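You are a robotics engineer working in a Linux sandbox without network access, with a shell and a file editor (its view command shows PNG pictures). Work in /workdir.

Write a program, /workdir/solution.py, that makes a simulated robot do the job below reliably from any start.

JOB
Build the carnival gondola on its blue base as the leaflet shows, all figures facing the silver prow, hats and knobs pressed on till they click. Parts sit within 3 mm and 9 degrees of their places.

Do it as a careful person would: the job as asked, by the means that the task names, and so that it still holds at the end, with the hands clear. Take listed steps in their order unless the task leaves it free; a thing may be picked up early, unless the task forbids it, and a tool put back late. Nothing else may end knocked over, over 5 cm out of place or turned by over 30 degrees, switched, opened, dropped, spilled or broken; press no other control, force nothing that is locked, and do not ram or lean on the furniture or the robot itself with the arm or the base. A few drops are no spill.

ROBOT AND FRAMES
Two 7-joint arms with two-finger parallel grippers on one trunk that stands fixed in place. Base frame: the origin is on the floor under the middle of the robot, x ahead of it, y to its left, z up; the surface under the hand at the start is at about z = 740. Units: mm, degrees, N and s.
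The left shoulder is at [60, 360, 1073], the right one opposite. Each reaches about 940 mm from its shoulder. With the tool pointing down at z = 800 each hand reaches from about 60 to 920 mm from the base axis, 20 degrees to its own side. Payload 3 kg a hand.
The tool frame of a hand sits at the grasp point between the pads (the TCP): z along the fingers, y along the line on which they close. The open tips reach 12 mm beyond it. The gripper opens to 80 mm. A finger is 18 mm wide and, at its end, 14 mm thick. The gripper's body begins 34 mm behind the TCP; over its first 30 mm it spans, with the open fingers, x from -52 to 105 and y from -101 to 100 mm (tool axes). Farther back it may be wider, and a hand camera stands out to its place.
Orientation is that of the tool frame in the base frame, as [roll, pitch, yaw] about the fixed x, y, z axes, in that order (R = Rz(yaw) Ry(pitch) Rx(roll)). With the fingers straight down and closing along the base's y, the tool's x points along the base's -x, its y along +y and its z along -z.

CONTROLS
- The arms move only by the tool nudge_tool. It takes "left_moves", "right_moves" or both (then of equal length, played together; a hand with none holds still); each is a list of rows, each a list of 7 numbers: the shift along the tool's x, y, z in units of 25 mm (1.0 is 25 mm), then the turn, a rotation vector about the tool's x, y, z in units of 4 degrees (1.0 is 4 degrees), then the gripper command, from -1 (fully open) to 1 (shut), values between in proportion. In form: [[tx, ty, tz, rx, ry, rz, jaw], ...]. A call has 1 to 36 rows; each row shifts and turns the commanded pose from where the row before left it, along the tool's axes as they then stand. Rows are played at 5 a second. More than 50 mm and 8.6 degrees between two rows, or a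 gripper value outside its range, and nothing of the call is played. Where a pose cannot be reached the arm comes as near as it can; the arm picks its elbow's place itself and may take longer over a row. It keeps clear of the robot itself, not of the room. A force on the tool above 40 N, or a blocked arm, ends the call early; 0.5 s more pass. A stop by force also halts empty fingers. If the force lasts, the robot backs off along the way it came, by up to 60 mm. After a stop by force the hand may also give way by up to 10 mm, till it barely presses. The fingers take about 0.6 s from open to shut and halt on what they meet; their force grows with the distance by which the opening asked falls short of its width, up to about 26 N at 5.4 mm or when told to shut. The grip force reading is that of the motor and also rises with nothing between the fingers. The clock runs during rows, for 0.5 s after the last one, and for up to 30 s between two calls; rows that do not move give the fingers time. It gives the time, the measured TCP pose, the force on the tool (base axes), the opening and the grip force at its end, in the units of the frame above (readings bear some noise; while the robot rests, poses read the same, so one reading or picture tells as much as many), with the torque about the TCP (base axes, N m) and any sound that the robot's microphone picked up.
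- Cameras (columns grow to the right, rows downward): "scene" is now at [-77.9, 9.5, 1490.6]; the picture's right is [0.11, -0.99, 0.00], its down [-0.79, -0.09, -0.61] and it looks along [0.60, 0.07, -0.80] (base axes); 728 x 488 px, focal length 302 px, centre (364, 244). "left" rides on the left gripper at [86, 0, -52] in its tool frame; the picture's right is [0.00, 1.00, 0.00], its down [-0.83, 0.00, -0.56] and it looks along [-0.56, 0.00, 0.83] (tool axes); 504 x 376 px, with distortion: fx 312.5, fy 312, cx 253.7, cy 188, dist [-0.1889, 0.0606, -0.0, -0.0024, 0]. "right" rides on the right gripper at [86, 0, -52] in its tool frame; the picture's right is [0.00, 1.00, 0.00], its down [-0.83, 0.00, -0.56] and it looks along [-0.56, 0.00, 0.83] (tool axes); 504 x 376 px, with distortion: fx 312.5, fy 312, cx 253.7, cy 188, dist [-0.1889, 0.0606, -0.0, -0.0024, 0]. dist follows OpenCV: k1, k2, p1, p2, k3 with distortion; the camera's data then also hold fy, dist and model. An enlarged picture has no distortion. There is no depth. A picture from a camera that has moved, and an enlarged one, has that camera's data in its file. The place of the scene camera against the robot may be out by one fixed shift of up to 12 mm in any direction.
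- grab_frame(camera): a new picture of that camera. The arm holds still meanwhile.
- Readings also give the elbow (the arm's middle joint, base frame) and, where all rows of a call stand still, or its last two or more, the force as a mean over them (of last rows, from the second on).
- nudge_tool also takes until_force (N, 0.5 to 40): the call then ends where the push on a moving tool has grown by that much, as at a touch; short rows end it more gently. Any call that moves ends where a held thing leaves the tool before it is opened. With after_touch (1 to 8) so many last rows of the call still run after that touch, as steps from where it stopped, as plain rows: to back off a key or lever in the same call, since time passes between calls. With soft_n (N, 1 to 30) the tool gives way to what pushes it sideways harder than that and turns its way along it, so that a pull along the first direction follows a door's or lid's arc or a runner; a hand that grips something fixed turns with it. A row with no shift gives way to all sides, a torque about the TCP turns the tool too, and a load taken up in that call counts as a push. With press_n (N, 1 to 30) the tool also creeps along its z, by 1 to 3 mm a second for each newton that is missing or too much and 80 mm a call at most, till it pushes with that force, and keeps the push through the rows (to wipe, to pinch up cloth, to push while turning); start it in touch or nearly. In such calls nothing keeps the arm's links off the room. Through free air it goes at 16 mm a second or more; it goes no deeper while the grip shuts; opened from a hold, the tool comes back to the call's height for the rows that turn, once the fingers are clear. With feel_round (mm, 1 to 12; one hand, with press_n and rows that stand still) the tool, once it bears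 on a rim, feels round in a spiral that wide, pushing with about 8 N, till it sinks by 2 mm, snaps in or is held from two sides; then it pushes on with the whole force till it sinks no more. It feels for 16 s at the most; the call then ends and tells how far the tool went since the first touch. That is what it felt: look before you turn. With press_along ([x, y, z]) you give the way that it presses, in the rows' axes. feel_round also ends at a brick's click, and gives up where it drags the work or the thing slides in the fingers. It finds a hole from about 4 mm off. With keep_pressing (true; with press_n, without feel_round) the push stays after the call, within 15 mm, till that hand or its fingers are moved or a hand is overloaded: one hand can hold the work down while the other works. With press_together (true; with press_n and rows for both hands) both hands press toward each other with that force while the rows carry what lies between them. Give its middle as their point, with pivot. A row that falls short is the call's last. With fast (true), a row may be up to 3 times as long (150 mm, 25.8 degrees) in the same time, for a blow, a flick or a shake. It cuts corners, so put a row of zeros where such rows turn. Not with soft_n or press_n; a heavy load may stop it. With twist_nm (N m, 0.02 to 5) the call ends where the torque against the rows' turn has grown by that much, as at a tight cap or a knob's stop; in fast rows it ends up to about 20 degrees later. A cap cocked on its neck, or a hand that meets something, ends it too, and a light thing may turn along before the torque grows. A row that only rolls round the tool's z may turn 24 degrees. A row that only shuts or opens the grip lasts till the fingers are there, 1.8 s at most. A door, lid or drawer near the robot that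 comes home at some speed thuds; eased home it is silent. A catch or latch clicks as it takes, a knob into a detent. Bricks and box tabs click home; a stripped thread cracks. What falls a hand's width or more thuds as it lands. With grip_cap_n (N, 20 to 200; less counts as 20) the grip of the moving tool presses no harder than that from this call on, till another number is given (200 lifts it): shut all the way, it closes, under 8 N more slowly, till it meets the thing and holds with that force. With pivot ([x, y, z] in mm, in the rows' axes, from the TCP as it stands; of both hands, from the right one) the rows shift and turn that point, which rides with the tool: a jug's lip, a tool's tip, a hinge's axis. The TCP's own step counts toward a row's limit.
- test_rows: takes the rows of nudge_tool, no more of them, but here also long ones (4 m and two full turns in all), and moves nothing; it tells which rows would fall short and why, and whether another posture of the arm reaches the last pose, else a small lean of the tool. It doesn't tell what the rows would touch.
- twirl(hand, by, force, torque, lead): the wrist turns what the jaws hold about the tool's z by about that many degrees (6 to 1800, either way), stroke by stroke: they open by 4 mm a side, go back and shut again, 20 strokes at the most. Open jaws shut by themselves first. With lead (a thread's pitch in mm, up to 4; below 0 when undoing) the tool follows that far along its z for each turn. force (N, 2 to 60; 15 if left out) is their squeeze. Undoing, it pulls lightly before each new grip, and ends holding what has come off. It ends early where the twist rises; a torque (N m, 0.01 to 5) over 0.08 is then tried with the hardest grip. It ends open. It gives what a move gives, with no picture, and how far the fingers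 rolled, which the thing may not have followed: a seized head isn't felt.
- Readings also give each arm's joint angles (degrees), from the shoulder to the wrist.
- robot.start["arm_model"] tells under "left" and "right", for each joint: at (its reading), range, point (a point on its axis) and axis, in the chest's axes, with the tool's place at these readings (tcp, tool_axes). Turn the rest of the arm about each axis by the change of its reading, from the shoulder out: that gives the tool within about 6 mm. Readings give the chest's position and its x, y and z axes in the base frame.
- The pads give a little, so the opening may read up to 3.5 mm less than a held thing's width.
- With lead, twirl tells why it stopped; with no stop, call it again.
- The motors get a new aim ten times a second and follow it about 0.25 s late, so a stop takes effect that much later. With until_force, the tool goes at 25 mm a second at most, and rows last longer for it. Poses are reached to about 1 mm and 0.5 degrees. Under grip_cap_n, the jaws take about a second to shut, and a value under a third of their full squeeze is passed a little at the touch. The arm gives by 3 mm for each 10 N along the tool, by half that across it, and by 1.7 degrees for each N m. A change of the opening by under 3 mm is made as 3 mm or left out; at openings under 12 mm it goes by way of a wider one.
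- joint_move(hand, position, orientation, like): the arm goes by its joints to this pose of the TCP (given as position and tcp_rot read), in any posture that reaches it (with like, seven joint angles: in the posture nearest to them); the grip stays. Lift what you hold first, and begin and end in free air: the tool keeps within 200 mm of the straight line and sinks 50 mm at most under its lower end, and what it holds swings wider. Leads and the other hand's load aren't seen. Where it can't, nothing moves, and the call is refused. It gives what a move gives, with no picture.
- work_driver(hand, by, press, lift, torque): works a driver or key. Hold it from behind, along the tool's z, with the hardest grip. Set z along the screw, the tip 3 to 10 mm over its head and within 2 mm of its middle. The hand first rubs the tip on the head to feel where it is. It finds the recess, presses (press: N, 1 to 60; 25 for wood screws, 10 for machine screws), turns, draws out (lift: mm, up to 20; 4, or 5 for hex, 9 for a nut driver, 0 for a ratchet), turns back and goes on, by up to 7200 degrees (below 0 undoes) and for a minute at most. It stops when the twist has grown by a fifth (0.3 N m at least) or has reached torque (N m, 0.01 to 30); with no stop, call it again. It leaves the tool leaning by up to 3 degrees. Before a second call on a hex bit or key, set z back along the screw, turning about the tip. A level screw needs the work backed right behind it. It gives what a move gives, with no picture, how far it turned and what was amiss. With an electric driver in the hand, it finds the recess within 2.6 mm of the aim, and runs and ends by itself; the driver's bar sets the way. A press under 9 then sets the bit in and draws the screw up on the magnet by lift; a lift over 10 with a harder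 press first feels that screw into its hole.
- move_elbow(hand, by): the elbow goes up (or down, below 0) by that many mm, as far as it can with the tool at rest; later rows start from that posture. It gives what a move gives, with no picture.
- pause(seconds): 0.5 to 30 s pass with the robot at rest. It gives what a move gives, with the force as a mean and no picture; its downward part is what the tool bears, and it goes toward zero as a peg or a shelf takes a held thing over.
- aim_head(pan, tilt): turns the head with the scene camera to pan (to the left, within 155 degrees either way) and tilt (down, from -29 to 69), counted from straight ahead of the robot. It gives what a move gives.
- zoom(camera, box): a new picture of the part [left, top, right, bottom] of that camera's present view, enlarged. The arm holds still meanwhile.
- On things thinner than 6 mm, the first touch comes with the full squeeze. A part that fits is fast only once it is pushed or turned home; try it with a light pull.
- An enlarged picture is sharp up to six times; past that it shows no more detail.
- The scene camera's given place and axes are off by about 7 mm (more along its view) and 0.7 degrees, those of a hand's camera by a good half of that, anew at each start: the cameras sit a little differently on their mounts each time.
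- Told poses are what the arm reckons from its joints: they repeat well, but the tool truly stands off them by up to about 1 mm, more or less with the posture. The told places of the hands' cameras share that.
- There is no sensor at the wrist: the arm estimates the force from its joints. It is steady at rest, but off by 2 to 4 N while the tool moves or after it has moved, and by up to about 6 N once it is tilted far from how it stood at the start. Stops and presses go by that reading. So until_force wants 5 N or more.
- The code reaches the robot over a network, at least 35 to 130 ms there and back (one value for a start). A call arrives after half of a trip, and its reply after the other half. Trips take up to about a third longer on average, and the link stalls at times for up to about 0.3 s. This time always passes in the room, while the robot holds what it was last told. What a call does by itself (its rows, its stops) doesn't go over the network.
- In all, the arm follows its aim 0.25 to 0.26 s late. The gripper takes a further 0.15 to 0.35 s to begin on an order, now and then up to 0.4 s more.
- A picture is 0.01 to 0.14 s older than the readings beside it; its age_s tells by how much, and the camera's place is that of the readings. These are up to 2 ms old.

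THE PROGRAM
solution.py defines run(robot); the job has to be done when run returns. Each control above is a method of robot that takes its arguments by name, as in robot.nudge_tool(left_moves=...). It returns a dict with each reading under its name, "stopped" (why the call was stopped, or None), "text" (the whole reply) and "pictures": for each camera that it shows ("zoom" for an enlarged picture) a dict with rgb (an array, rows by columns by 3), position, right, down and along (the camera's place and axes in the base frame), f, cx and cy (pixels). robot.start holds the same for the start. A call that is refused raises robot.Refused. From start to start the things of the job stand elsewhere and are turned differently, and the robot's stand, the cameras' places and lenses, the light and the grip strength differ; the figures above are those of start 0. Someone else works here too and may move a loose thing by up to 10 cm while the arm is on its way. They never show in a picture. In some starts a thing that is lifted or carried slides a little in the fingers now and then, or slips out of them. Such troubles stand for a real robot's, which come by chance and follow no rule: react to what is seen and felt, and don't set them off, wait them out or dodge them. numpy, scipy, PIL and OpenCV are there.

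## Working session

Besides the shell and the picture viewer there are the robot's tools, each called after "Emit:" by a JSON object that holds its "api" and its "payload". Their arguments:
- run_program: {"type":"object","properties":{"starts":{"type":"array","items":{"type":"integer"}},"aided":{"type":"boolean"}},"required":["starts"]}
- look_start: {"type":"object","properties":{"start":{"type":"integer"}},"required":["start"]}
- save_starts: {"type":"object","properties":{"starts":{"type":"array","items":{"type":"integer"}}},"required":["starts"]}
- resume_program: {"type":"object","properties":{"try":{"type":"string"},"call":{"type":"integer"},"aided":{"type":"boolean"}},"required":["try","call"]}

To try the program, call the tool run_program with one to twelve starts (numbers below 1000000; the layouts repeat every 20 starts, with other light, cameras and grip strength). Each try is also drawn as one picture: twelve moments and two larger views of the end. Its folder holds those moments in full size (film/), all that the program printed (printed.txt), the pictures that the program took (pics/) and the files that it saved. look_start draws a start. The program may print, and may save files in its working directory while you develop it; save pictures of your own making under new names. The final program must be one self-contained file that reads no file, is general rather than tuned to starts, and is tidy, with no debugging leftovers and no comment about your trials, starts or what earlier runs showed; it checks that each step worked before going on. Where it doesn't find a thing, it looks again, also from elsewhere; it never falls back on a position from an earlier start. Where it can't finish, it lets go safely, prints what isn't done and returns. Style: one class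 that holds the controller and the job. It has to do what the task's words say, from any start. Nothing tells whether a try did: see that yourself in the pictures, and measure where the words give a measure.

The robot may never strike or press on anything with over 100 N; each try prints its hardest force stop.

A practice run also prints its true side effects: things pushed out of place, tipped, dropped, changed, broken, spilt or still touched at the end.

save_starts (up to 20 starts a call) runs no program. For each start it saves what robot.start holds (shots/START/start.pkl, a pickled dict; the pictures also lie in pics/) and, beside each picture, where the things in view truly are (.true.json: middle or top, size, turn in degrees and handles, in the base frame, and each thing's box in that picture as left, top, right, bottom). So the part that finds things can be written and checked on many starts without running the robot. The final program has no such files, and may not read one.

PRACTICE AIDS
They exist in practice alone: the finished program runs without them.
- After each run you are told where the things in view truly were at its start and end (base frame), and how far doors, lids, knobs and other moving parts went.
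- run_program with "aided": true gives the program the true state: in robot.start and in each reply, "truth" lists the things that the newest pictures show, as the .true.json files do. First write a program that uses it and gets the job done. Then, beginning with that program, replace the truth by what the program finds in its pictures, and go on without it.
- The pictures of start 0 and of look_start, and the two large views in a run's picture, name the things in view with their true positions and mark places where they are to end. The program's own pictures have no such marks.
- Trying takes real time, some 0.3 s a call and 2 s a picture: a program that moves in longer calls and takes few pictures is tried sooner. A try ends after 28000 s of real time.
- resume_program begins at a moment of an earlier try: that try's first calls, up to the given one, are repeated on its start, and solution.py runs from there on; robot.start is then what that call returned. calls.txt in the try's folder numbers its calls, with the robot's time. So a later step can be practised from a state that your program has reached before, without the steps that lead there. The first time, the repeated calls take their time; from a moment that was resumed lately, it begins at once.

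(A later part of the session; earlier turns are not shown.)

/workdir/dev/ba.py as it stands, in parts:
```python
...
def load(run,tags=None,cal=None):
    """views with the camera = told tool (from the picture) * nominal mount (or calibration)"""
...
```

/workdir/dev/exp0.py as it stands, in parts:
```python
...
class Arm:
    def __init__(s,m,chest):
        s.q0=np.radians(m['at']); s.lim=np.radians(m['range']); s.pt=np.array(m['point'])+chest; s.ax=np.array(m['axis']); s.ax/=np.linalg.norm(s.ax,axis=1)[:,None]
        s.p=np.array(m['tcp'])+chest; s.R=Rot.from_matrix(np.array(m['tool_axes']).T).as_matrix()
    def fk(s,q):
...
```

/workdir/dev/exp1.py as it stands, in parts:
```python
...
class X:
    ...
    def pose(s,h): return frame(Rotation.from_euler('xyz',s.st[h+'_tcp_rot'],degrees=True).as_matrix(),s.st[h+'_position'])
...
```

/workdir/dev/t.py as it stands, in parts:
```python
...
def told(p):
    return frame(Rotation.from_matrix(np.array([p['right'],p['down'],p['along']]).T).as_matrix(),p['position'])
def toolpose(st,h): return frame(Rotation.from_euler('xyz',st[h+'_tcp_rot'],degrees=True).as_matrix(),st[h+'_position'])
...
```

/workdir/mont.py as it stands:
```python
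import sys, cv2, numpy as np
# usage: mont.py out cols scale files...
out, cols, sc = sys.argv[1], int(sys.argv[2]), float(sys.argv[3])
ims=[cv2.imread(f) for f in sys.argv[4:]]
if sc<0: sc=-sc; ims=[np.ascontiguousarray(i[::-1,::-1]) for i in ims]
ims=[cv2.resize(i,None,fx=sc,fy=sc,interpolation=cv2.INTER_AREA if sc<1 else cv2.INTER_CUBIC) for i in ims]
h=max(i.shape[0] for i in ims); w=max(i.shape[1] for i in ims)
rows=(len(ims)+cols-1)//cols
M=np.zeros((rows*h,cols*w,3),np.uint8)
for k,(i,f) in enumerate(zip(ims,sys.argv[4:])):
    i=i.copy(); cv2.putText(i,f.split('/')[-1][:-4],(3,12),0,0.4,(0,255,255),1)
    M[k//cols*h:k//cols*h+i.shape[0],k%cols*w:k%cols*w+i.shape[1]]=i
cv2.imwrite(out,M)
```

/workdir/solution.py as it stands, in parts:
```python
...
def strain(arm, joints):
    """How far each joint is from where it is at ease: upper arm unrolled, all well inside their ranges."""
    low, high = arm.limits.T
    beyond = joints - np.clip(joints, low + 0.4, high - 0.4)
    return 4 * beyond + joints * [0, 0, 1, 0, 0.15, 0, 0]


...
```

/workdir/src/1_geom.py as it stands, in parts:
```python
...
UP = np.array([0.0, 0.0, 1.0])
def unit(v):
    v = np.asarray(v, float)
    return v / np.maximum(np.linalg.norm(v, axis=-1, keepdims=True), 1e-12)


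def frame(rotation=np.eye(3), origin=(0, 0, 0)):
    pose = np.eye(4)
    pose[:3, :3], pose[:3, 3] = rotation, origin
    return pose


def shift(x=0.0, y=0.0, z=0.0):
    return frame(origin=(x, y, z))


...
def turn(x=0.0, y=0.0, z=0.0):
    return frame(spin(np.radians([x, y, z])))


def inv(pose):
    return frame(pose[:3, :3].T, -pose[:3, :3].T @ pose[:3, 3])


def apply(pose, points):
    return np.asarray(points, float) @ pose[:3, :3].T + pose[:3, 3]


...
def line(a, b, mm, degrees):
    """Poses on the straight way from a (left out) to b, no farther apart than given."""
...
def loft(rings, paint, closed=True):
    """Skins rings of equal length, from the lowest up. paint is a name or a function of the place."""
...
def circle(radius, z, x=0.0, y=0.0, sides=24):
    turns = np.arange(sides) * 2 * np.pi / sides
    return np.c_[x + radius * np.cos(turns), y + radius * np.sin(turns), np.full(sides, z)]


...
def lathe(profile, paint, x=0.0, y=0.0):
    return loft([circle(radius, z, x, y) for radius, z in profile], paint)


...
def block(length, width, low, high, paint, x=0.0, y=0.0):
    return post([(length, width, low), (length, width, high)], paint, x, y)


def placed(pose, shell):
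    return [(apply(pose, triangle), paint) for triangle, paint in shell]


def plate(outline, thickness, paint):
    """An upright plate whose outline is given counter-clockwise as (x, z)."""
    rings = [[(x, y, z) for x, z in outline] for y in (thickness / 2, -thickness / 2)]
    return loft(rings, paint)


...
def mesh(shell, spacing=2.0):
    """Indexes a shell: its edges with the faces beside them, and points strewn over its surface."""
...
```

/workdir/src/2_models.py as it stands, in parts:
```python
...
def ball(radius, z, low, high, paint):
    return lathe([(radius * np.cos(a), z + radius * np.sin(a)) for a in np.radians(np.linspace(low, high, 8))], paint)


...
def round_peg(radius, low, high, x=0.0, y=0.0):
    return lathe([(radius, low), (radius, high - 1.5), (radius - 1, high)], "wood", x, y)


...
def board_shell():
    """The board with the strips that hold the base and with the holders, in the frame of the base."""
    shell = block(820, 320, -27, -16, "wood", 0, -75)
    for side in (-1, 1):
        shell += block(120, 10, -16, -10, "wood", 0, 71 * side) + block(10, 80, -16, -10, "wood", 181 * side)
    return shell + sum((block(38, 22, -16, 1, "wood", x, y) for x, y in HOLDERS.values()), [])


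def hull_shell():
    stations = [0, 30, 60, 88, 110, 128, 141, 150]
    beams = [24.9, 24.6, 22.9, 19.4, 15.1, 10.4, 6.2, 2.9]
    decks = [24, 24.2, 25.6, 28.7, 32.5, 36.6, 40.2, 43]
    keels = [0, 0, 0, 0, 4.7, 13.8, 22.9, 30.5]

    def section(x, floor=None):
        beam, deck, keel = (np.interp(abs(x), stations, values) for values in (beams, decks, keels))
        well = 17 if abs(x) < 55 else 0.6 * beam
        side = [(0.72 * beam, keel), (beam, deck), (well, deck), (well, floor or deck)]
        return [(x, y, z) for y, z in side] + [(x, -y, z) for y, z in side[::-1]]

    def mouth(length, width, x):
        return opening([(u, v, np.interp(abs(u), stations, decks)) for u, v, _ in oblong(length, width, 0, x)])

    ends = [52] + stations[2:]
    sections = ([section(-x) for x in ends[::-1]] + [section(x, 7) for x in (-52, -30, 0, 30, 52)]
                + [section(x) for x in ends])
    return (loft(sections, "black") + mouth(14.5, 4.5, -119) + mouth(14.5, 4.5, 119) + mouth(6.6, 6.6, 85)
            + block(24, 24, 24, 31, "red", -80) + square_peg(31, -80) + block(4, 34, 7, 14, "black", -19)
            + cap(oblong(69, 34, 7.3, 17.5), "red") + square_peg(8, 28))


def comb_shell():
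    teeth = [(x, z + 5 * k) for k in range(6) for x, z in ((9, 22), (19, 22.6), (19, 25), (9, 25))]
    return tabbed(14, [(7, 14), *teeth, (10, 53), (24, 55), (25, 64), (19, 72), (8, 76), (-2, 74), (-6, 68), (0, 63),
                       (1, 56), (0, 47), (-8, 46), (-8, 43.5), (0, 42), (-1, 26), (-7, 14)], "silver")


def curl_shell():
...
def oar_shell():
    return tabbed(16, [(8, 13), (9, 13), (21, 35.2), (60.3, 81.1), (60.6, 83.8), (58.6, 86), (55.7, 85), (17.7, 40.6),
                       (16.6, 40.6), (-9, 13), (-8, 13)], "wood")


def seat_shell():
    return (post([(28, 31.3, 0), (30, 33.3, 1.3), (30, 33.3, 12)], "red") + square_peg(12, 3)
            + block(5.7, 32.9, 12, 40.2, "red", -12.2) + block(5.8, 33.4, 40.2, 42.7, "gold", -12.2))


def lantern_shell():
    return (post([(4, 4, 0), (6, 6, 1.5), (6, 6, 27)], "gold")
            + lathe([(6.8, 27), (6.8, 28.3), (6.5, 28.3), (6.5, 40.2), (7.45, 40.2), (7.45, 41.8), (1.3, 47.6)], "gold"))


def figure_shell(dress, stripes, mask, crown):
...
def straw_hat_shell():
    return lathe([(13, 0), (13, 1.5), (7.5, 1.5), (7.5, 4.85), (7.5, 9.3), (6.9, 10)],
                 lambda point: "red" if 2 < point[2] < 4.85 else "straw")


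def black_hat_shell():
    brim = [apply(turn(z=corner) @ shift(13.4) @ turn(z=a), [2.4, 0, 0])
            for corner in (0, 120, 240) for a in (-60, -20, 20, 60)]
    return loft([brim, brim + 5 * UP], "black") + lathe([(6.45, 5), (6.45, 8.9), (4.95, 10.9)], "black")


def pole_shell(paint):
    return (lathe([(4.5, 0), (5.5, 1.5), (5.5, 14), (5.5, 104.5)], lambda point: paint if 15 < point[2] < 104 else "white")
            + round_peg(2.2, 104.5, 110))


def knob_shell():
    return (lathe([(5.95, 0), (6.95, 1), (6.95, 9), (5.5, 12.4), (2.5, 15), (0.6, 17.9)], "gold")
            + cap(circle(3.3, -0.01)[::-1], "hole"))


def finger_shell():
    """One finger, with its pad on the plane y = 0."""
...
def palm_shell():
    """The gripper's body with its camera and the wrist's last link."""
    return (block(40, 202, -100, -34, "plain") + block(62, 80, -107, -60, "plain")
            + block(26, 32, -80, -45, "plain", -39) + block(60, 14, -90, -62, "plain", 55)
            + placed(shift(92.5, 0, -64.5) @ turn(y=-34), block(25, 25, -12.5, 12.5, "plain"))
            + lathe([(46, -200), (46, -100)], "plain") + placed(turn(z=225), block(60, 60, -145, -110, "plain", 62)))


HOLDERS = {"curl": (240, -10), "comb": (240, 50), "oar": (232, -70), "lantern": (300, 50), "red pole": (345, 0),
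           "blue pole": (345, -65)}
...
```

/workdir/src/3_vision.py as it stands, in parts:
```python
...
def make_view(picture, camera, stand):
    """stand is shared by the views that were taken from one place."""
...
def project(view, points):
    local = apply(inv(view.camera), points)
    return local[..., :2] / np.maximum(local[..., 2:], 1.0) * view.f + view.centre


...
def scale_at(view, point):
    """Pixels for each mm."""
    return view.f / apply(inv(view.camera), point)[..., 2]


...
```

View /tmp/m.png

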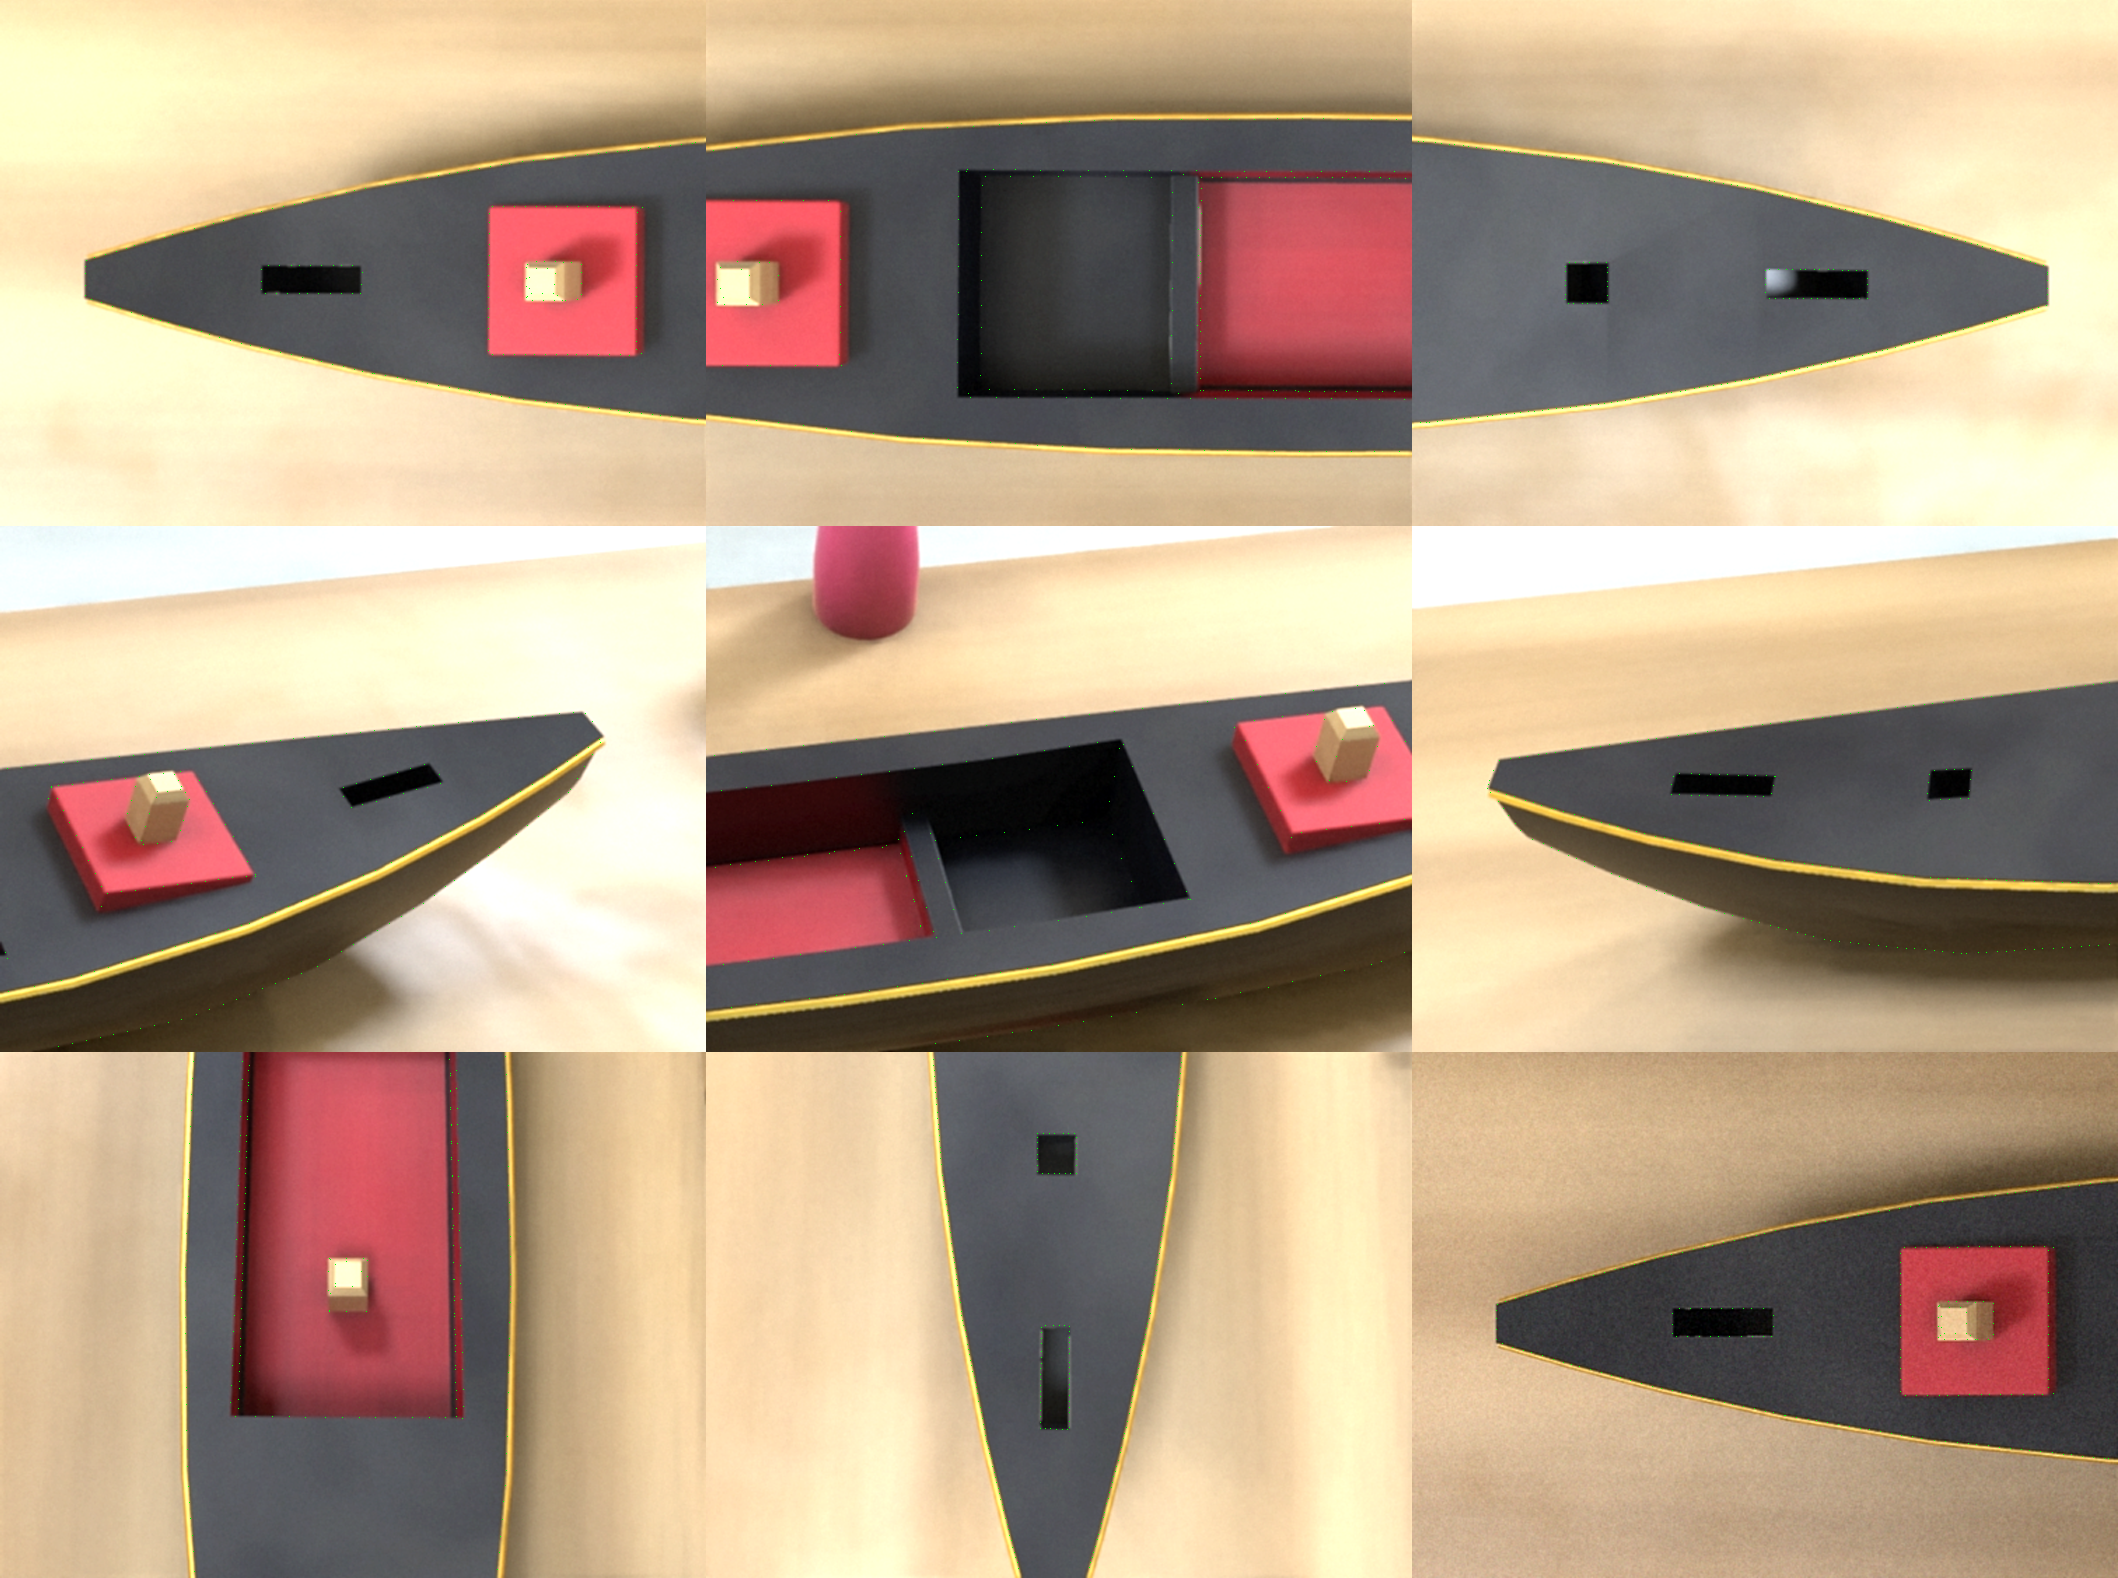

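```bash
cd /workdir && df -h . | tail -1 && python3 - <<'E'
s=open('src/2_models.py').read()
s=s.replace('''side = [(0.72 * beam, keel), (beam, deck), (well, deck), (well, floor or deck)]''','''side = [(0.72 * beam, keel), (beam + 0.55, deck - 1), (beam, deck), (well, deck), (well, floor or deck)]''')
s=s.replace('''    ends = [52] + stations[2:]
''','''    def paint(point):
        return "trim" if abs(point[1]) > np.interp(abs(point[0]), stations, beams) + 0.1 else "black"

    ends = [52] + stations[2:]
''').replace('loft(sections, "black") + mouth','loft(sections, paint) + mouth')
i=s.index('HOLDERS = {')
s=s[:i]+'''def surroundings_shell():
    """Stands for whatever else is on the table behind and beside the board."""
    return (block(1400, 200, -27, 110, "plain", 0, 330)
            + block(200, 600, -27, 25, "plain", 560, -70) + block(200, 600, -27, 25, "plain", -600, -70))


def grip(point, width, ways, lean, slack=6.0, cost=0.0):
    """Where the middle of the pads goes on a part and how thick it is there. The fingers close level, in one
    of these ways (degrees about z; None for any); the tool may lean so far about that line and sit so much higher."""
    return Record(point=point, width=width, ways=ways, lean=lean, slack=slack, cost=cost)


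def kit():
    """The parts in the leaflet's order, each with its seat on its parent, the depth to which it goes in
    and the number of turns about z that look the same."""
    def part(name, shell, parent, seat, depth, symmetry, grips, clicks=False):
        return Record(name=name, mesh=mesh(shell), pose=None, parent=parent, seat=shift(*seat), depth=depth,
                      symmetry=symmetry, grips=grips, clicks=clicks, measured=False, done=False)

    across, along = (0, 180), (90, 270)
    beam = [grip((x, 0, 19), 50, across, 15, 3, abs(x) / 10) for x in (0, -15, 15, -30, 30)]
    shaft = [grip((x, 0, z), 4, across, 60, 4, x / 15) for x, z in ((7, 24), (16, 35), (27, 46), (38, 59))]
    backrest = [grip((-12.2, 0, 33), 5.7, along, 90, 4), grip((-12.2, 0, 31), 33, across, 90, 7, 0.3)]
    head = [grip((0, 0, 37), 17, None, 90, 4)]
    stem = [grip((0, 0, 85), 11, None, 90, 9)]
    drum = [grip((0, 0, 5.5), 14, None, 90, 7.5)]
    spike, bun = round_peg(2.2, 44.5, 49.8), ball(3.96, 46.05, -25, 85, "hair")
    return [
        part("hull", hull_shell(), "base", (0, -8, 0), 8, 1, beam),
        part("curl", curl_shell(), "hull", (-119, 0, 22), 14, 1, [grip((0.5, 0, 46), 4, across, 45)]),
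        part("comb", comb_shell(), "hull", (119, 0, 22), 14, 1, [grip((7, 0, 56), 4, across, 45)]),
        part("seat", seat_shell(), "hull", (-36.5, 0, 7), 18, 1, backrest),
        part("lantern", lantern_shell(), "hull", (85, 0, 16), 13, 4, [grip((0, 0, 35), 14, None, 90, 7)]),
        part("gondolier", figure_shell("white", "red", None, spike), "hull", (-80, 0, 31), 10, 1, head),
        part("lady", figure_shell("pink", None, "yellow", bun), "seat", (3, 0, 12), 10, 1, head),
        part("gentleman", figure_shell("purple", None, "white", spike), "hull", (28, 0, 7.5), 10.5, 1, head),
        part("straw hat", straw_hat_shell(), "gondolier", (0, 0, 44.5), 5.5, 24,
             [grip((0, 0, 11), 15, None, 0, 2)], True),
        part("black hat", black_hat_shell(), "gentleman", (0, 0, 44.5), 5.5, 3,
             [grip((0, 0, 14.3), 12.5, None, 0, 1)], True),
        part("oar", oar_shell(), "base", (-140, -46, -12), 12, 1, shaft),
        part("red pole", pole_shell("red stripes"), "base", (-35, 47, -12), 12, 24, stem),
        part("blue pole", pole_shell("blue stripes"), "base", (40, 47, -12), 12, 24, stem),
        part("first knob", knob_shell(), "red pole", (0, 0, 104.5), 5.5, 24, drum, True),
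        part("second knob", knob_shell(), "blue pole", (0, 0, 104.5), 5.5, 24, drum, True),
    ]


HOLDERS = {"curl": (240, -10), "comb": (240, 50), "oar": (232, -70), "lantern": (300, 50), "red pole": (345, 0),
           "blue pole": (345, -65)}
FINGER, PALM = mesh(finger_shell(), 3), mesh(palm_shell(), 10)


'''
open('src/2_models.py','w').write(s)
E
cat > src/4_arm.py <<'E'
# -------------------------------------------------------------------------------------------- arms
# These functions take many poses, or many rows of joint angles, at once.

DOWN = np.diag([-1.0, 1.0, -1.0, 1.0])
MOUNT = frame(np.array([[0, 1, 0], [-0.8271, 0, -0.56205], [-0.56205, 0, 0.8271]]).T, (86.3, 0, -51.8))


def make_arm(model, chest):
    axes = unit(model["axis"]) @ chest[:3, :3].T
    skews = np.cross(np.eye(3), axes[:, None])
    tool = chest @ frame(Rotation.from_matrix(np.transpose(model["tool_axes"])).as_matrix(), model["tcp"])
    return Record(zero=np.radians(model["at"]), limits=np.radians(model["range"]), axes=axes, skews=skews,
                  squares=skews @ skews, points=apply(chest, model["point"]), tool=tool)


def times(matrices, vectors):
    return (matrices @ vectors[..., None])[..., 0]


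def forward(arm, joints):
    """The tool's poses, and a point on each joint's axis with its direction."""
    change = (joints - arm.zero)[..., None, None]
    links = np.tile(np.eye(4), (len(joints), 7, 1, 1))
    links[..., :3, :3] += np.sin(change) * arm.skews + (1 - np.cos(change)) * arm.squares
    links[..., :3, 3] = arm.points - times(links[..., :3, :3], arm.points)
    for k in range(1, 7):
        links[:, k] = links[:, k - 1] @ links[:, k]
    turns = links[..., :3, :3]
    return links[:, 6] @ arm.tool, times(turns, arm.points) + links[..., :3, 3], times(turns, arm.axes)


def strain(arm, joints):
    """How far each joint is from where it is at ease: upper arm unrolled, all well inside their ranges."""
    low, high = arm.limits.T
    return 4 * (joints - np.clip(joints, low + 0.4, high - 0.4)) + joints * [0, 0, 1, 0, 0.15, 0, 0]


def postures(arm, poses, joints=None):
    """Joint angles that reach the poses with the elbow up, and how awkward they are (infinite if out of reach)."""
    poses = np.asarray(poses)
    low, high = arm.limits.T + [[0.1], [-0.1]]
    low[3] = np.radians(36)

    def miss(tools):
        turns = Rotation.from_matrix(poses[:, :3, :3] @ tools[:, :3, :3].swapaxes(1, 2)).as_rotvec()
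        return np.c_[(poses[:, :3, 3] - tools[:, :3, 3]) / 300, turns]

    ease = 0.3 if joints is None else 0.0
    if joints is None:
        wrists = poses[:, :3, 3] - 200 * poses[:, :3, 2] - arm.points[0]
        joints = np.tile([0, 0.2, 0, 2.0, 0, 0.95, -0.8], (len(poses), 1))
        joints[:, 0] = np.arctan2(wrists[:, 1], wrists[:, 0]) * np.sign(arm.axes[0, 2])
        tools, _, axes = forward(arm, joints)
        joints[:, 6] += (miss(tools)[:, 3:] * axes[:, 6]).sum(1)
    for step in range(28):
        joints = np.clip(joints, low, high)
        tools, points, axes = forward(arm, joints)
        error = miss(tools)
        slopes = np.concatenate([np.cross(axes, tools[:, None, :3, 3] - points) / 300, axes], 2)
        change = -strain(arm, joints) * ease * (step < 18)
        rest = error - times(slopes.swapaxes(1, 2), change)
        change += (slopes @ np.linalg.solve(slopes.swapaxes(1, 2) @ slopes + 1e-3 * np.eye(6), rest[..., None]))[..., 0]
        joints = joints + change / np.maximum(1.0, np.abs(change).max(1, keepdims=True) / 0.5)
    awkward = (strain(arm, joints) ** 2).sum(1) + 0.04 * (joints[:, 6] - arm.limits[6].mean()) ** 2
    awkward += 6 * np.maximum(1.0 - joints[:, 3], 0) ** 2 + 2 * np.maximum(0.3 - joints[:, 5], 0) ** 2
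    return joints, np.where((np.abs(error).max(1) < 2e-3) & (np.abs(joints[:, 2]) < 1.1), awkward, np.inf)


def arm_balls(arm, joints):
    """Centres and radii of balls that enclose the arm and, last of all, the hand."""
    tools, points, axes = forward(arm, joints)
    shoulder, upper, elbow, wrist, flange = points[:, [0, 2, 3, 4, 6]].swapaxes(0, 1)
    balls = [(shoulder, 100), ((shoulder + upper) / 2, 80), (upper, 85), (elbow, 95), (wrist + 270 * axes[:, 4], 70),
             (wrist + 180 * axes[:, 4], 85), (wrist + 90 * axes[:, 4] + 60 * axes[:, 5], 70), (wrist, 65),
             (wrist + 70 * axes[:, 5], 65), (flange + 150 * axes[:, 6], 60), (flange + 95 * axes[:, 6], 60)]
    for x, y, z, radius in ((0, 0, -140, 60), (-42, -42, -127, 45), (0, 0, -65, 58), (0, 68, -67, 50),
                            (0, -68, -67, 50), (85, 0, -66, 32), (0, 36, -12, 36), (0, -36, -12, 36)):
        balls.append((tools[:, :3] @ [x, y, z, 1.0], radius))
    return np.stack([centre for centre, _ in balls], 1), np.array([radius for _, radius in balls])


def arm_gaps(arm, joints, other_arm, other_joints):
    """The room that each posture leaves to the other arm."""
    centres, radii = arm_balls(arm, joints)
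    others, other_radii = arm_balls(other_arm, other_joints[None])
    return (np.linalg.norm(centres[:, :, None] - others, axis=3) - radii[:, None] - other_radii).min((1, 2))


# --------------------------------------------------------------------------------------- clearance
# A relief gives the height of things over each square mm of the table. What lies above it is clear,
# and so is the way straight up from there.

RELIEF_CORNER, RELIEF_SIZE = np.array([0, -800]), np.array([1200, 1600])


def relief_patch(body):
    """The corner and the heights of the relief of one body."""
    triangles = apply(body.pose, body.mesh.corners)[body.mesh.faces]
    normals = body.mesh.normals @ body.pose[:3, :3].T
    corner = np.floor(triangles[..., :2].min((0, 1))).astype(int) - 32
    heights = np.zeros(np.ceil(triangles[..., :2].max((0, 1))).astype(int) + 33 - corner, np.float32)
    for triangle, normal in zip(triangles - [*corner, 0], normals):
        if normal[2] > 0.02:
            cells = np.round(triangle[:, :2]).astype(np.int32)
            low, high = cells.min(0), cells.max(0) + 1
            inside = cv2.fillConvexPoly(np.zeros(high - low, np.uint8), (cells - low)[:, ::-1], 1)
            x, y = np.ogrid[low[0]:high[0], low[1]:high[1]]
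            z = (normal @ triangle[0] - normal[0] * x - normal[1] * y) / normal[2]
            window = heights[low[0]:high[0], low[1]:high[1]]
            window[:] = np.maximum(window, inside * z.clip(triangle[:, 2].min(), triangle[:, 2].max()))
    return corner, heights


def relief(bodies, margin, floor):
    """The relief of the bodies over a floor, each widened by a margin."""
    heights = np.full(RELIEF_SIZE, floor, np.float32)
    disc = (np.hypot(*np.mgrid[-margin:margin + 1, -margin:margin + 1]) < margin + 0.3).astype(np.uint8)
    for body in bodies:
        if getattr(body, "patch_pose", None) is not body.pose:
            body.patch_corner, bare = relief_patch(body)
            body.patch_pose, body.patches = body.pose, {0: bare}
        if margin not in body.patches:
            body.patches[margin] = cv2.dilate(body.patches[0], disc)
        patch, start = body.patches[margin], body.patch_corner - RELIEF_CORNER
        low, high = np.maximum(start, 0), np.minimum(start + patch.shape, RELIEF_SIZE)
        if np.all(high > low):
            window = heights[tuple(map(slice, low, high))]
            np.maximum(window, patch[tuple(map(slice, low - start, high - start))], out=window)
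    return heights


def height_at(heights, points):
    x, y = (np.clip((points[..., k] - (RELIEF_CORNER[k] - 0.5)).astype(np.int32), 0, RELIEF_SIZE[k] - 1) for k in (0, 1))
    return heights[x, y]


def sunk(heights, poses, points):
    """How deep the points, taken to each of the poses, dip into a relief; below 0 they are clear by so much."""
    clouds = (apply(pose, points) for pose in poses)
    return np.array([(height_at(heights, cloud) - cloud[:, 2]).max() for cloud in clouds])


def arm_sunk(heights, arm, joints):
    centres, radii = arm_balls(arm, joints)
    spokes = np.r_[circle(0.8, -0.6, sides=8), [-UP]]
    cloud = centres[:, 3:11, None] + radii[3:11, None, None] * spokes
    return (height_at(heights, cloud) - cloud[..., 2]).max((1, 2))


def probes(shape, spacing):
    """Points along the sharp edges of a mesh and over its faces."""
    edges = shape.corners[shape.edges[shape.sharp]]
    along = [np.linspace(a, b, 2 + int(np.linalg.norm(b - a) / spacing)) for a, b in edges]
    return np.unique(np.vstack([shape.skin, shape.corners, *along]).round(1), axis=0)


def finger_poses(width):
    return [turn(z=side) @ shift(y=width / 2) for side in (0, 180)]


def finger_probes(*widths):
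    return np.vstack([apply(pose, FINGER_PROBES) for width in widths for pose in finger_poses(width)])


FINGER_PROBES, PALM_PROBES = probes(FINGER, 2.5), probes(PALM, 7)


E
cat > /tmp/a.py <<'E'
import time; t=time.time()
exec(open('/workdir/dev/ba.py').read())
print(time.time()-t); t=time.time(); K=kit(); print(time.time()-t,[(p.name,len(p.mesh.faces),len(p.mesh.skin)) for p in K],len(FINGER_PROBES),len(PALM_PROBES))
s=pickle.load(open('/workdir/shots/0/start.pkl','rb'))
arms={h:make_arm(s['arm_model'][h],shift(*s['chest position'])) for h in ('left','right')}
P=[shift(650,-30,800)@turn(z=a)@DOWN@turn(y=b) for b in (0,30,45,60,75,-30,-45,-60,-75) for a in range(0,360,15)]
t=time.time(); q,c=postures(arms['right'],P); print(time.time()-t); print(np.round(c.reshape(9,-1),1))
# draw balls and palm in the scene picture
pic=s['pictures']['scene']; v=make_view(pic,told(pic),0); im=cv2.resize(pic['rgb'][:,:,::-1].copy(),None,fx=2.5,fy=2.5)
for h in arms:
    C,R=arm_balls(arms[h],np.radians([s[h+'_joint angles']]))
    for c_,r in zip(C[0],R):
        if apply(inv(v.camera),c_)[2]>200: cv2.circle(im,tuple((project(v,c_)*2.5).astype(int)),int(r*scale_at(v,c_)*2.5),(0,0,255))
    for p in project(v,apply(toolpose(s,h),PALM_PROBES)): cv2.circle(im,tuple((p*2.5).astype(int)),0,(0,255,0))
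B=shift(533,30,766.8)@turn(z=-90)
for m,T in ((mesh(board_shell(),30),B),(mesh(surroundings_shell(),50),B),(mesh(placed(turn(x=-28), block(420, 2, 0, 299, "white")), 20),shift(831,-7,740)@turn(z=-92)@shift(y=-96))):
    for a,b in project(v,apply(T,m.corners[m.edges[m.sharp]])): cv2.line(im,tuple((a*2.5).astype(int)),tuple((b*2.5).astype(int)),(255,0,255))
cv2.imwrite('/tmp/m.png',im[:900])
E
python3 /tmp/a.py
```

```text
/dev/vda        252G  2.0G   80G   3% /
0.3271141052246094
0.16002631187438965 [('hull', 360, 11475), ('curl', 156, 555), ('comb', 176, 1002), ('seat', 64, 1714), ('lantern', 352, 436), ('gondolier', 1548, 975), ('lady', 1532, 1059), ('gentleman', 1292, 1037), ('straw hat', 284, 388), ('black hat', 184, 426), ('oar', 60, 714), ('red pole', 328, 964), ('blue pole', 328, 964), ('first knob', 306, 206), ('second knob', 306, 206)] 811 2078
0.026940584182739258
[[0.1 0.  0.  0.  0.  0.  0.  0.  0.  0.  0.1 0.1 0.1 0.2 0.2 0.4 1.  inf 0.9 0.3 0.2 0.2 0.1 0.1]
 [0.1 0.1 0.1 0.1 0.  0.  0.  0.  0.  0.  0.1 0.1 0.3 0.5 0.6 0.6 0.9 0.3 0.2 0.2 0.1 0.1 0.1 0.1]
 [inf inf inf inf inf inf 0.  0.  0.  0.  0.1 0.1 1.4 2.6 inf 2.6 1.2 0.2 0.2 0.2 0.1 0.1 0.1 inf]
 [inf inf inf inf inf inf inf 0.  0.  0.1 0.1 0.1 2.9 inf inf inf inf 0.2 0.2 0.1 0.1 0.1 inf inf]
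 [inf inf inf inf inf inf inf 0.1 0.  0.1 0.1 0.1 0.2 inf inf inf inf 0.2 0.2 0.1 0.1 0.4 inf inf]
 [0.4 0.4 0.4 0.4 0.3 0.1 0.1 0.1 0.1 0.1 0.1 0.1 0.2 0.2 0.3 0.4 1.1 inf inf 1.8 1.1 0.6 0.4 0.3]
 [1.4 2.5 inf 2.3 1.3 0.2 0.1 0.1 0.1 0.1 0.1 inf inf inf inf inf inf inf inf inf 1.9 1.4 1.1 1.1]
 [2.9 inf inf inf 2.5 0.2 0.2 0.2 0.1 0.1 inf inf inf inf inf inf inf inf inf inf inf 2.1 1.6 inf]
 [inf inf inf inf 0.3 0.3 0.2 0.2 0.1 0.4 inf inf inf inf inf inf inf inf inf inf inf inf inf inf]]
```

View /tmp/m.png

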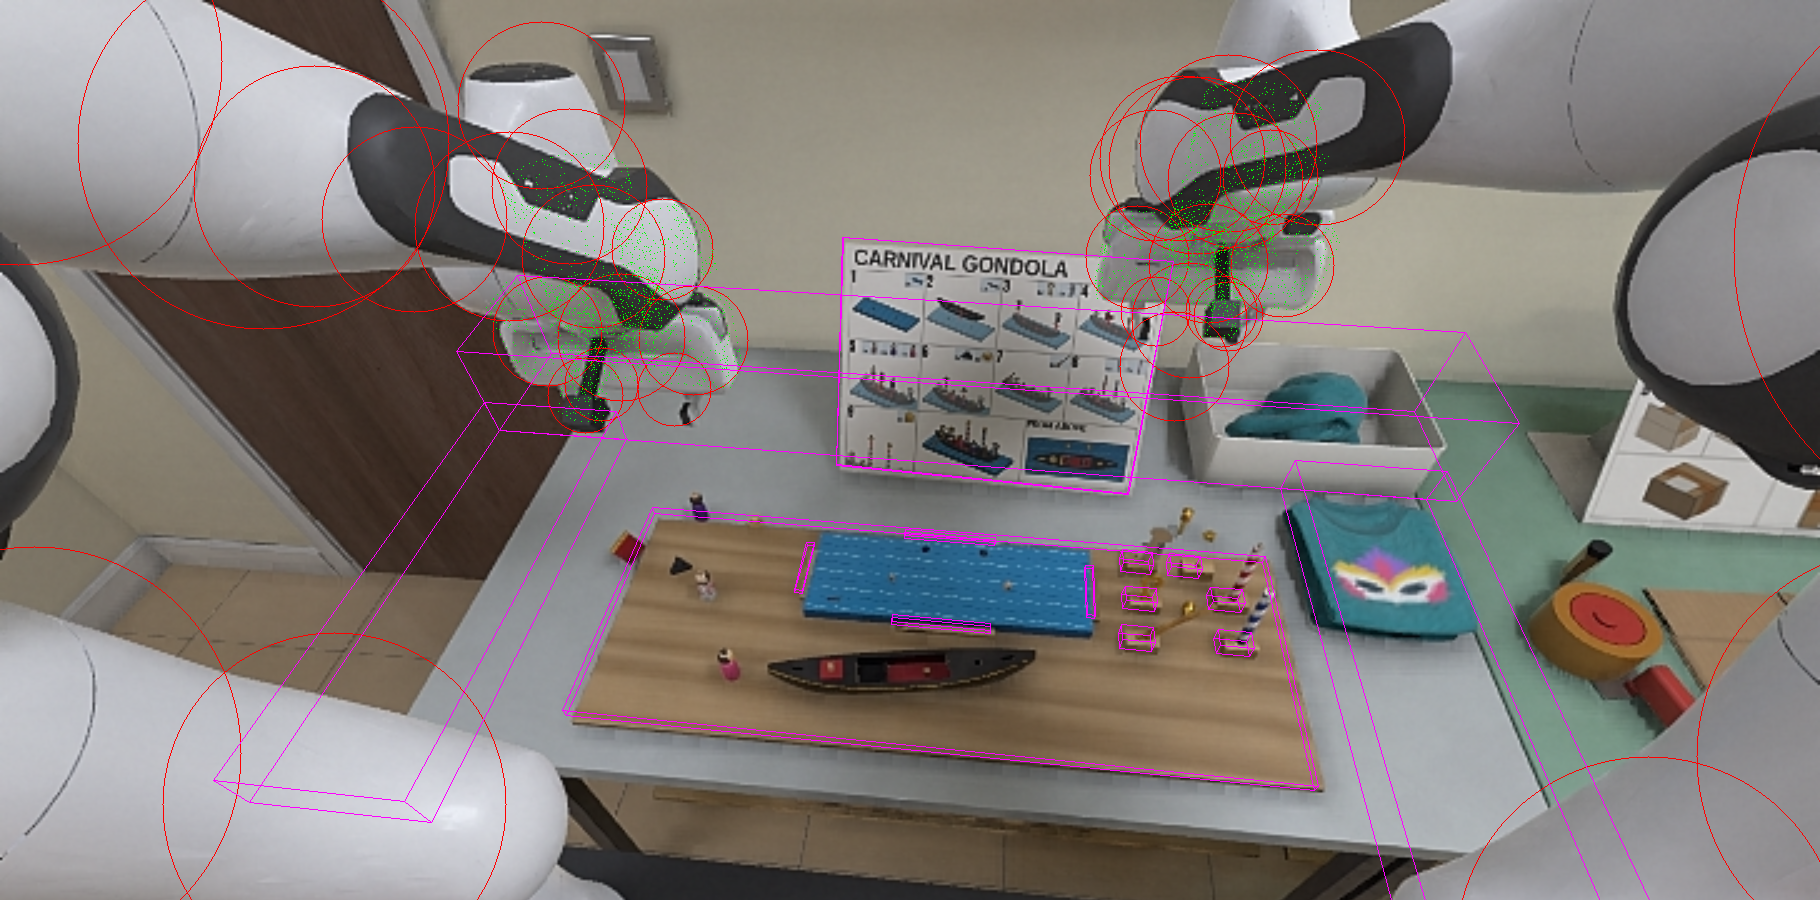

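```bash
cd /workdir && cat > /tmp/a.py <<'E'
exec(open('/workdir/dev/ba.py').read())
s=pickle.load(open('/workdir/shots/0/start.pkl','rb')); print(s['arm_model']['right'])
E
python3 /tmp/a.py; cat runs/003_start2/calls.txt | cut -c1-220 | head -20; python3 mont.py /tmp/m.png 3 -1.3 runs/003_start2/pics/{005_left,007_left,008_zoom,011_zoom,014_zoom,015_right}.png
```

```text
{'at': [10.58, 12.08, 4.98, 105.77, -1.18, 62.21, 15.88], 'range': [[-164.0, 164.0], [-99.0, 99.0], [-164.0, 164.0], [6.0, 174.0], [-164.0, 164.0], [-33.0, 179.0], [-209.0, 119.0]], 'point': [[60.0, -360.0, 0.0], [60.0, -360.0, 0.0], [125.0, -347.9, 309.0], [202.7, -326.1, 291.8], [566.7, -223.5, 185.7], [566.7, -223.5, 185.7], [651.3, -199.2, 78.6]], 'axis': [[0.0, 0.0, 1.0], [-0.1836, 0.983, 0.0], [0.2058, 0.0384, 0.9779], [-0.2663, 0.9637, 0.0182], [0.8503, 0.2438, -0.4664], [-0.2756, 0.9613, -0.0001], [-0.0001, -0.0001, -1.0]], 'slides': [False, False, False, False, False, False, False], 'tcp': [651.2, -199.3, -21.4], 'tool_axes': [[-1.0, -0.002, 0.0001], [-0.002, 1.0, -0.0001], [-0.0001, -0.0001, -1.0]]}
1 3.0 s nudge_tool
2 4.3 s nudge_tool
3 7.5 s nudge_tool
4 7.6 s grab_frame
5 10.6 s nudge_tool
6 10.6 s grab_frame
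7 10.7 s zoom
8 13.6 s nudge_tool
9 13.7 s zoom
10 15.2 s nudge_tool
11 15.9 s nudge_tool
12 16.0 s zoom
13 16.1 s grab_frame
14 17.4 s nudge_tool
15 18.2 s nudge_tool
16 18.3 s zoom
17 18.3 s test_rows
```

View /tmp/m.png

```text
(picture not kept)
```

```bash
cd /workdir && python3 - <<'E'
s=open('src/2_models.py').read()
s=s.replace('''+ lathe([(46, -200), (46, -100)], "plain") + placed(turn(z=225), block(60, 60, -145, -110, "plain", 62)))''','''+ lathe([(46, -200), (46, -107)], "plain") + block(50, 190, -145, -105, "plain"))''')
s=s.replace('block(60, 14, -90, -62, "plain", 55)','block(60, 14, -95, -64, "plain", 55)').replace('block(62, 80, -107, -60, "plain")','block(62, 64, -107, -88, "plain")')
s=s.replace('''    return (block(1400, 200, -27, 110, "plain", 0, 330)
            + block(200, 600, -27, 25, "plain", 560, -70) + block(200, 600, -27, 25, "plain", -600, -70))''','''    return (block(1400, 250, -27, 100, "plain", 0, 355)
            + block(200, 600, -27, 20, "plain", 540, -70) + block(200, 600, -27, 20, "plain", -640, -70))''')
s=s.replace('''def grip(point''','''def leaflet_shell():
    return plate([(0, 0), (193, 0), (142, 265), (140, 265)], 420, lambda point: "white" if point[0] < 72 else "plain")


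def grip(point''')
open('src/2_models.py','w').write(s)
s=open('src/4_arm.py').read()
i=s.index('    balls = [(shoulder, 100)'); j=s.index('        balls.append')
s=s[:i]+'''    back, outward, up = np.sign(arm.points[0, 1]) * axes[:, 4:].swapaxes(0, 1)
    balls = [(shoulder, 100), ((shoulder + upper) / 2, 80), (upper, 90), (elbow, 105), (wrist + 270 * back, 70),
             (wrist + 180 * back - 15 * outward, 75), (wrist + 90 * back - 65 * outward, 65), (wrist, 60),
             (wrist - 75 * outward, 65), (flange + 150 * up, 58), (flange + 95 * up, 60)]
    for x, y, z, radius in ((0, 40, -130, 58), (0, -40, -130, 58), (0, 0, -65, 58), (0, 68, -67, 50),
                            (0, -68, -67, 50), (85, 0, -66, 32), (0, 36, -12, 36), (0, -36, -12, 36)):
'''+s[j:]
open('src/4_arm.py','w').write(s)
E
grep -h "left_position\|force" runs/008_start2/printed.txt | head -0; grep -n "^go\|^jm" runs/008_start2/printed.txt | grep -v "None" | cut -c1-600 | head; grep -o "\[['\"].*" runs/008_start2/printed.txt | sed 's/[0-9.]\+/N/g' | sort | uniq -c | sort -rn | head -12 | cut -c1-400
```

```text
138:go left [533.2 332.8 769.9] err [ 0.2 -0.2  0.9] [ 0.1 -0.1 -0.2] stopped in row 10 (left hand): the force on the tool passed its limit at 40 N (the readings are from after the stop); the commanded pose is now the measured one 225.7 [0.0, 0.7, 0.7] 11.5 41.6 ['stops so far: 1, the hardest at 40 N', 'stopped in row 10 (left hand): the force on the tool passed its limit at 40 N (the readings are from after the stop); the commanded pose is now the measured one']
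144:go left [418.4 305.  806. ] err [ 0.1 -0.4  5. ] [-0.  -0.1 -0.1] stopped in row 5 (left hand): the force on the tool passed its limit at 120 N (the readings are from after the stop); the commanded pose is now the measured one 232.0 [-0.3, -1.9, 1.6] 24.4 0.1 ['stops so far: 2, the hardest at 120 N', 'stopped in row 5 (left hand): the force on the tool passed its limit at 120 N (the readings are from after the stop); the commanded pose is now the measured one']
145:go left [419.9 305.5 806.5] err [ 1.6  0.1 20.5] [-1.31 -1.09 -0.71] stopped in row 4 (left hand): the force on the tool passed its limit at 42 N (the readings are from after the stop); the commanded pose is now the measured one 233.8 [0.8, -0.9, 4.4] 24.4 0.1 ['stops so far: 3, the hardest at 120 N', 'stopped in row 4 (left hand): the force on the tool passed its limit at 42 N (the readings are from after the stop); the commanded pose is now the measured one']
156:go left [418.1 305.2 806.5] err [-0.2 -0.2 20. ] [ 0.1 -0.2  0. ] stopped in row 3 (left hand): the force on the tool changed by as much as was asked; the commanded pose now lies on the row's line, as far along as the tool got 252.9 [0.4, 1.3, 0.9] 0.0 29.6 ['stops so far: 3, the hardest at 120 N', "stopped in row 3 (left hand): the force on the tool changed by as much as was asked; the commanded pose now lies on the row's line, as far along as the tool got"]
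     20 ['stops so far: N, the hardest at N N']
      3 ['stops so far: N, the hardest at N N', 'stopped in row N (left hand): the force on the tool passed its limit at N N (the readings are from after the stop); the commanded pose is now the measured one']
      1 ['stops so far: N, the hardest at N N', "stopped in row N (left hand): the force on the tool changed by as much as was asked; the commanded pose now lies on the row's line, as far along as the tool got"]
```

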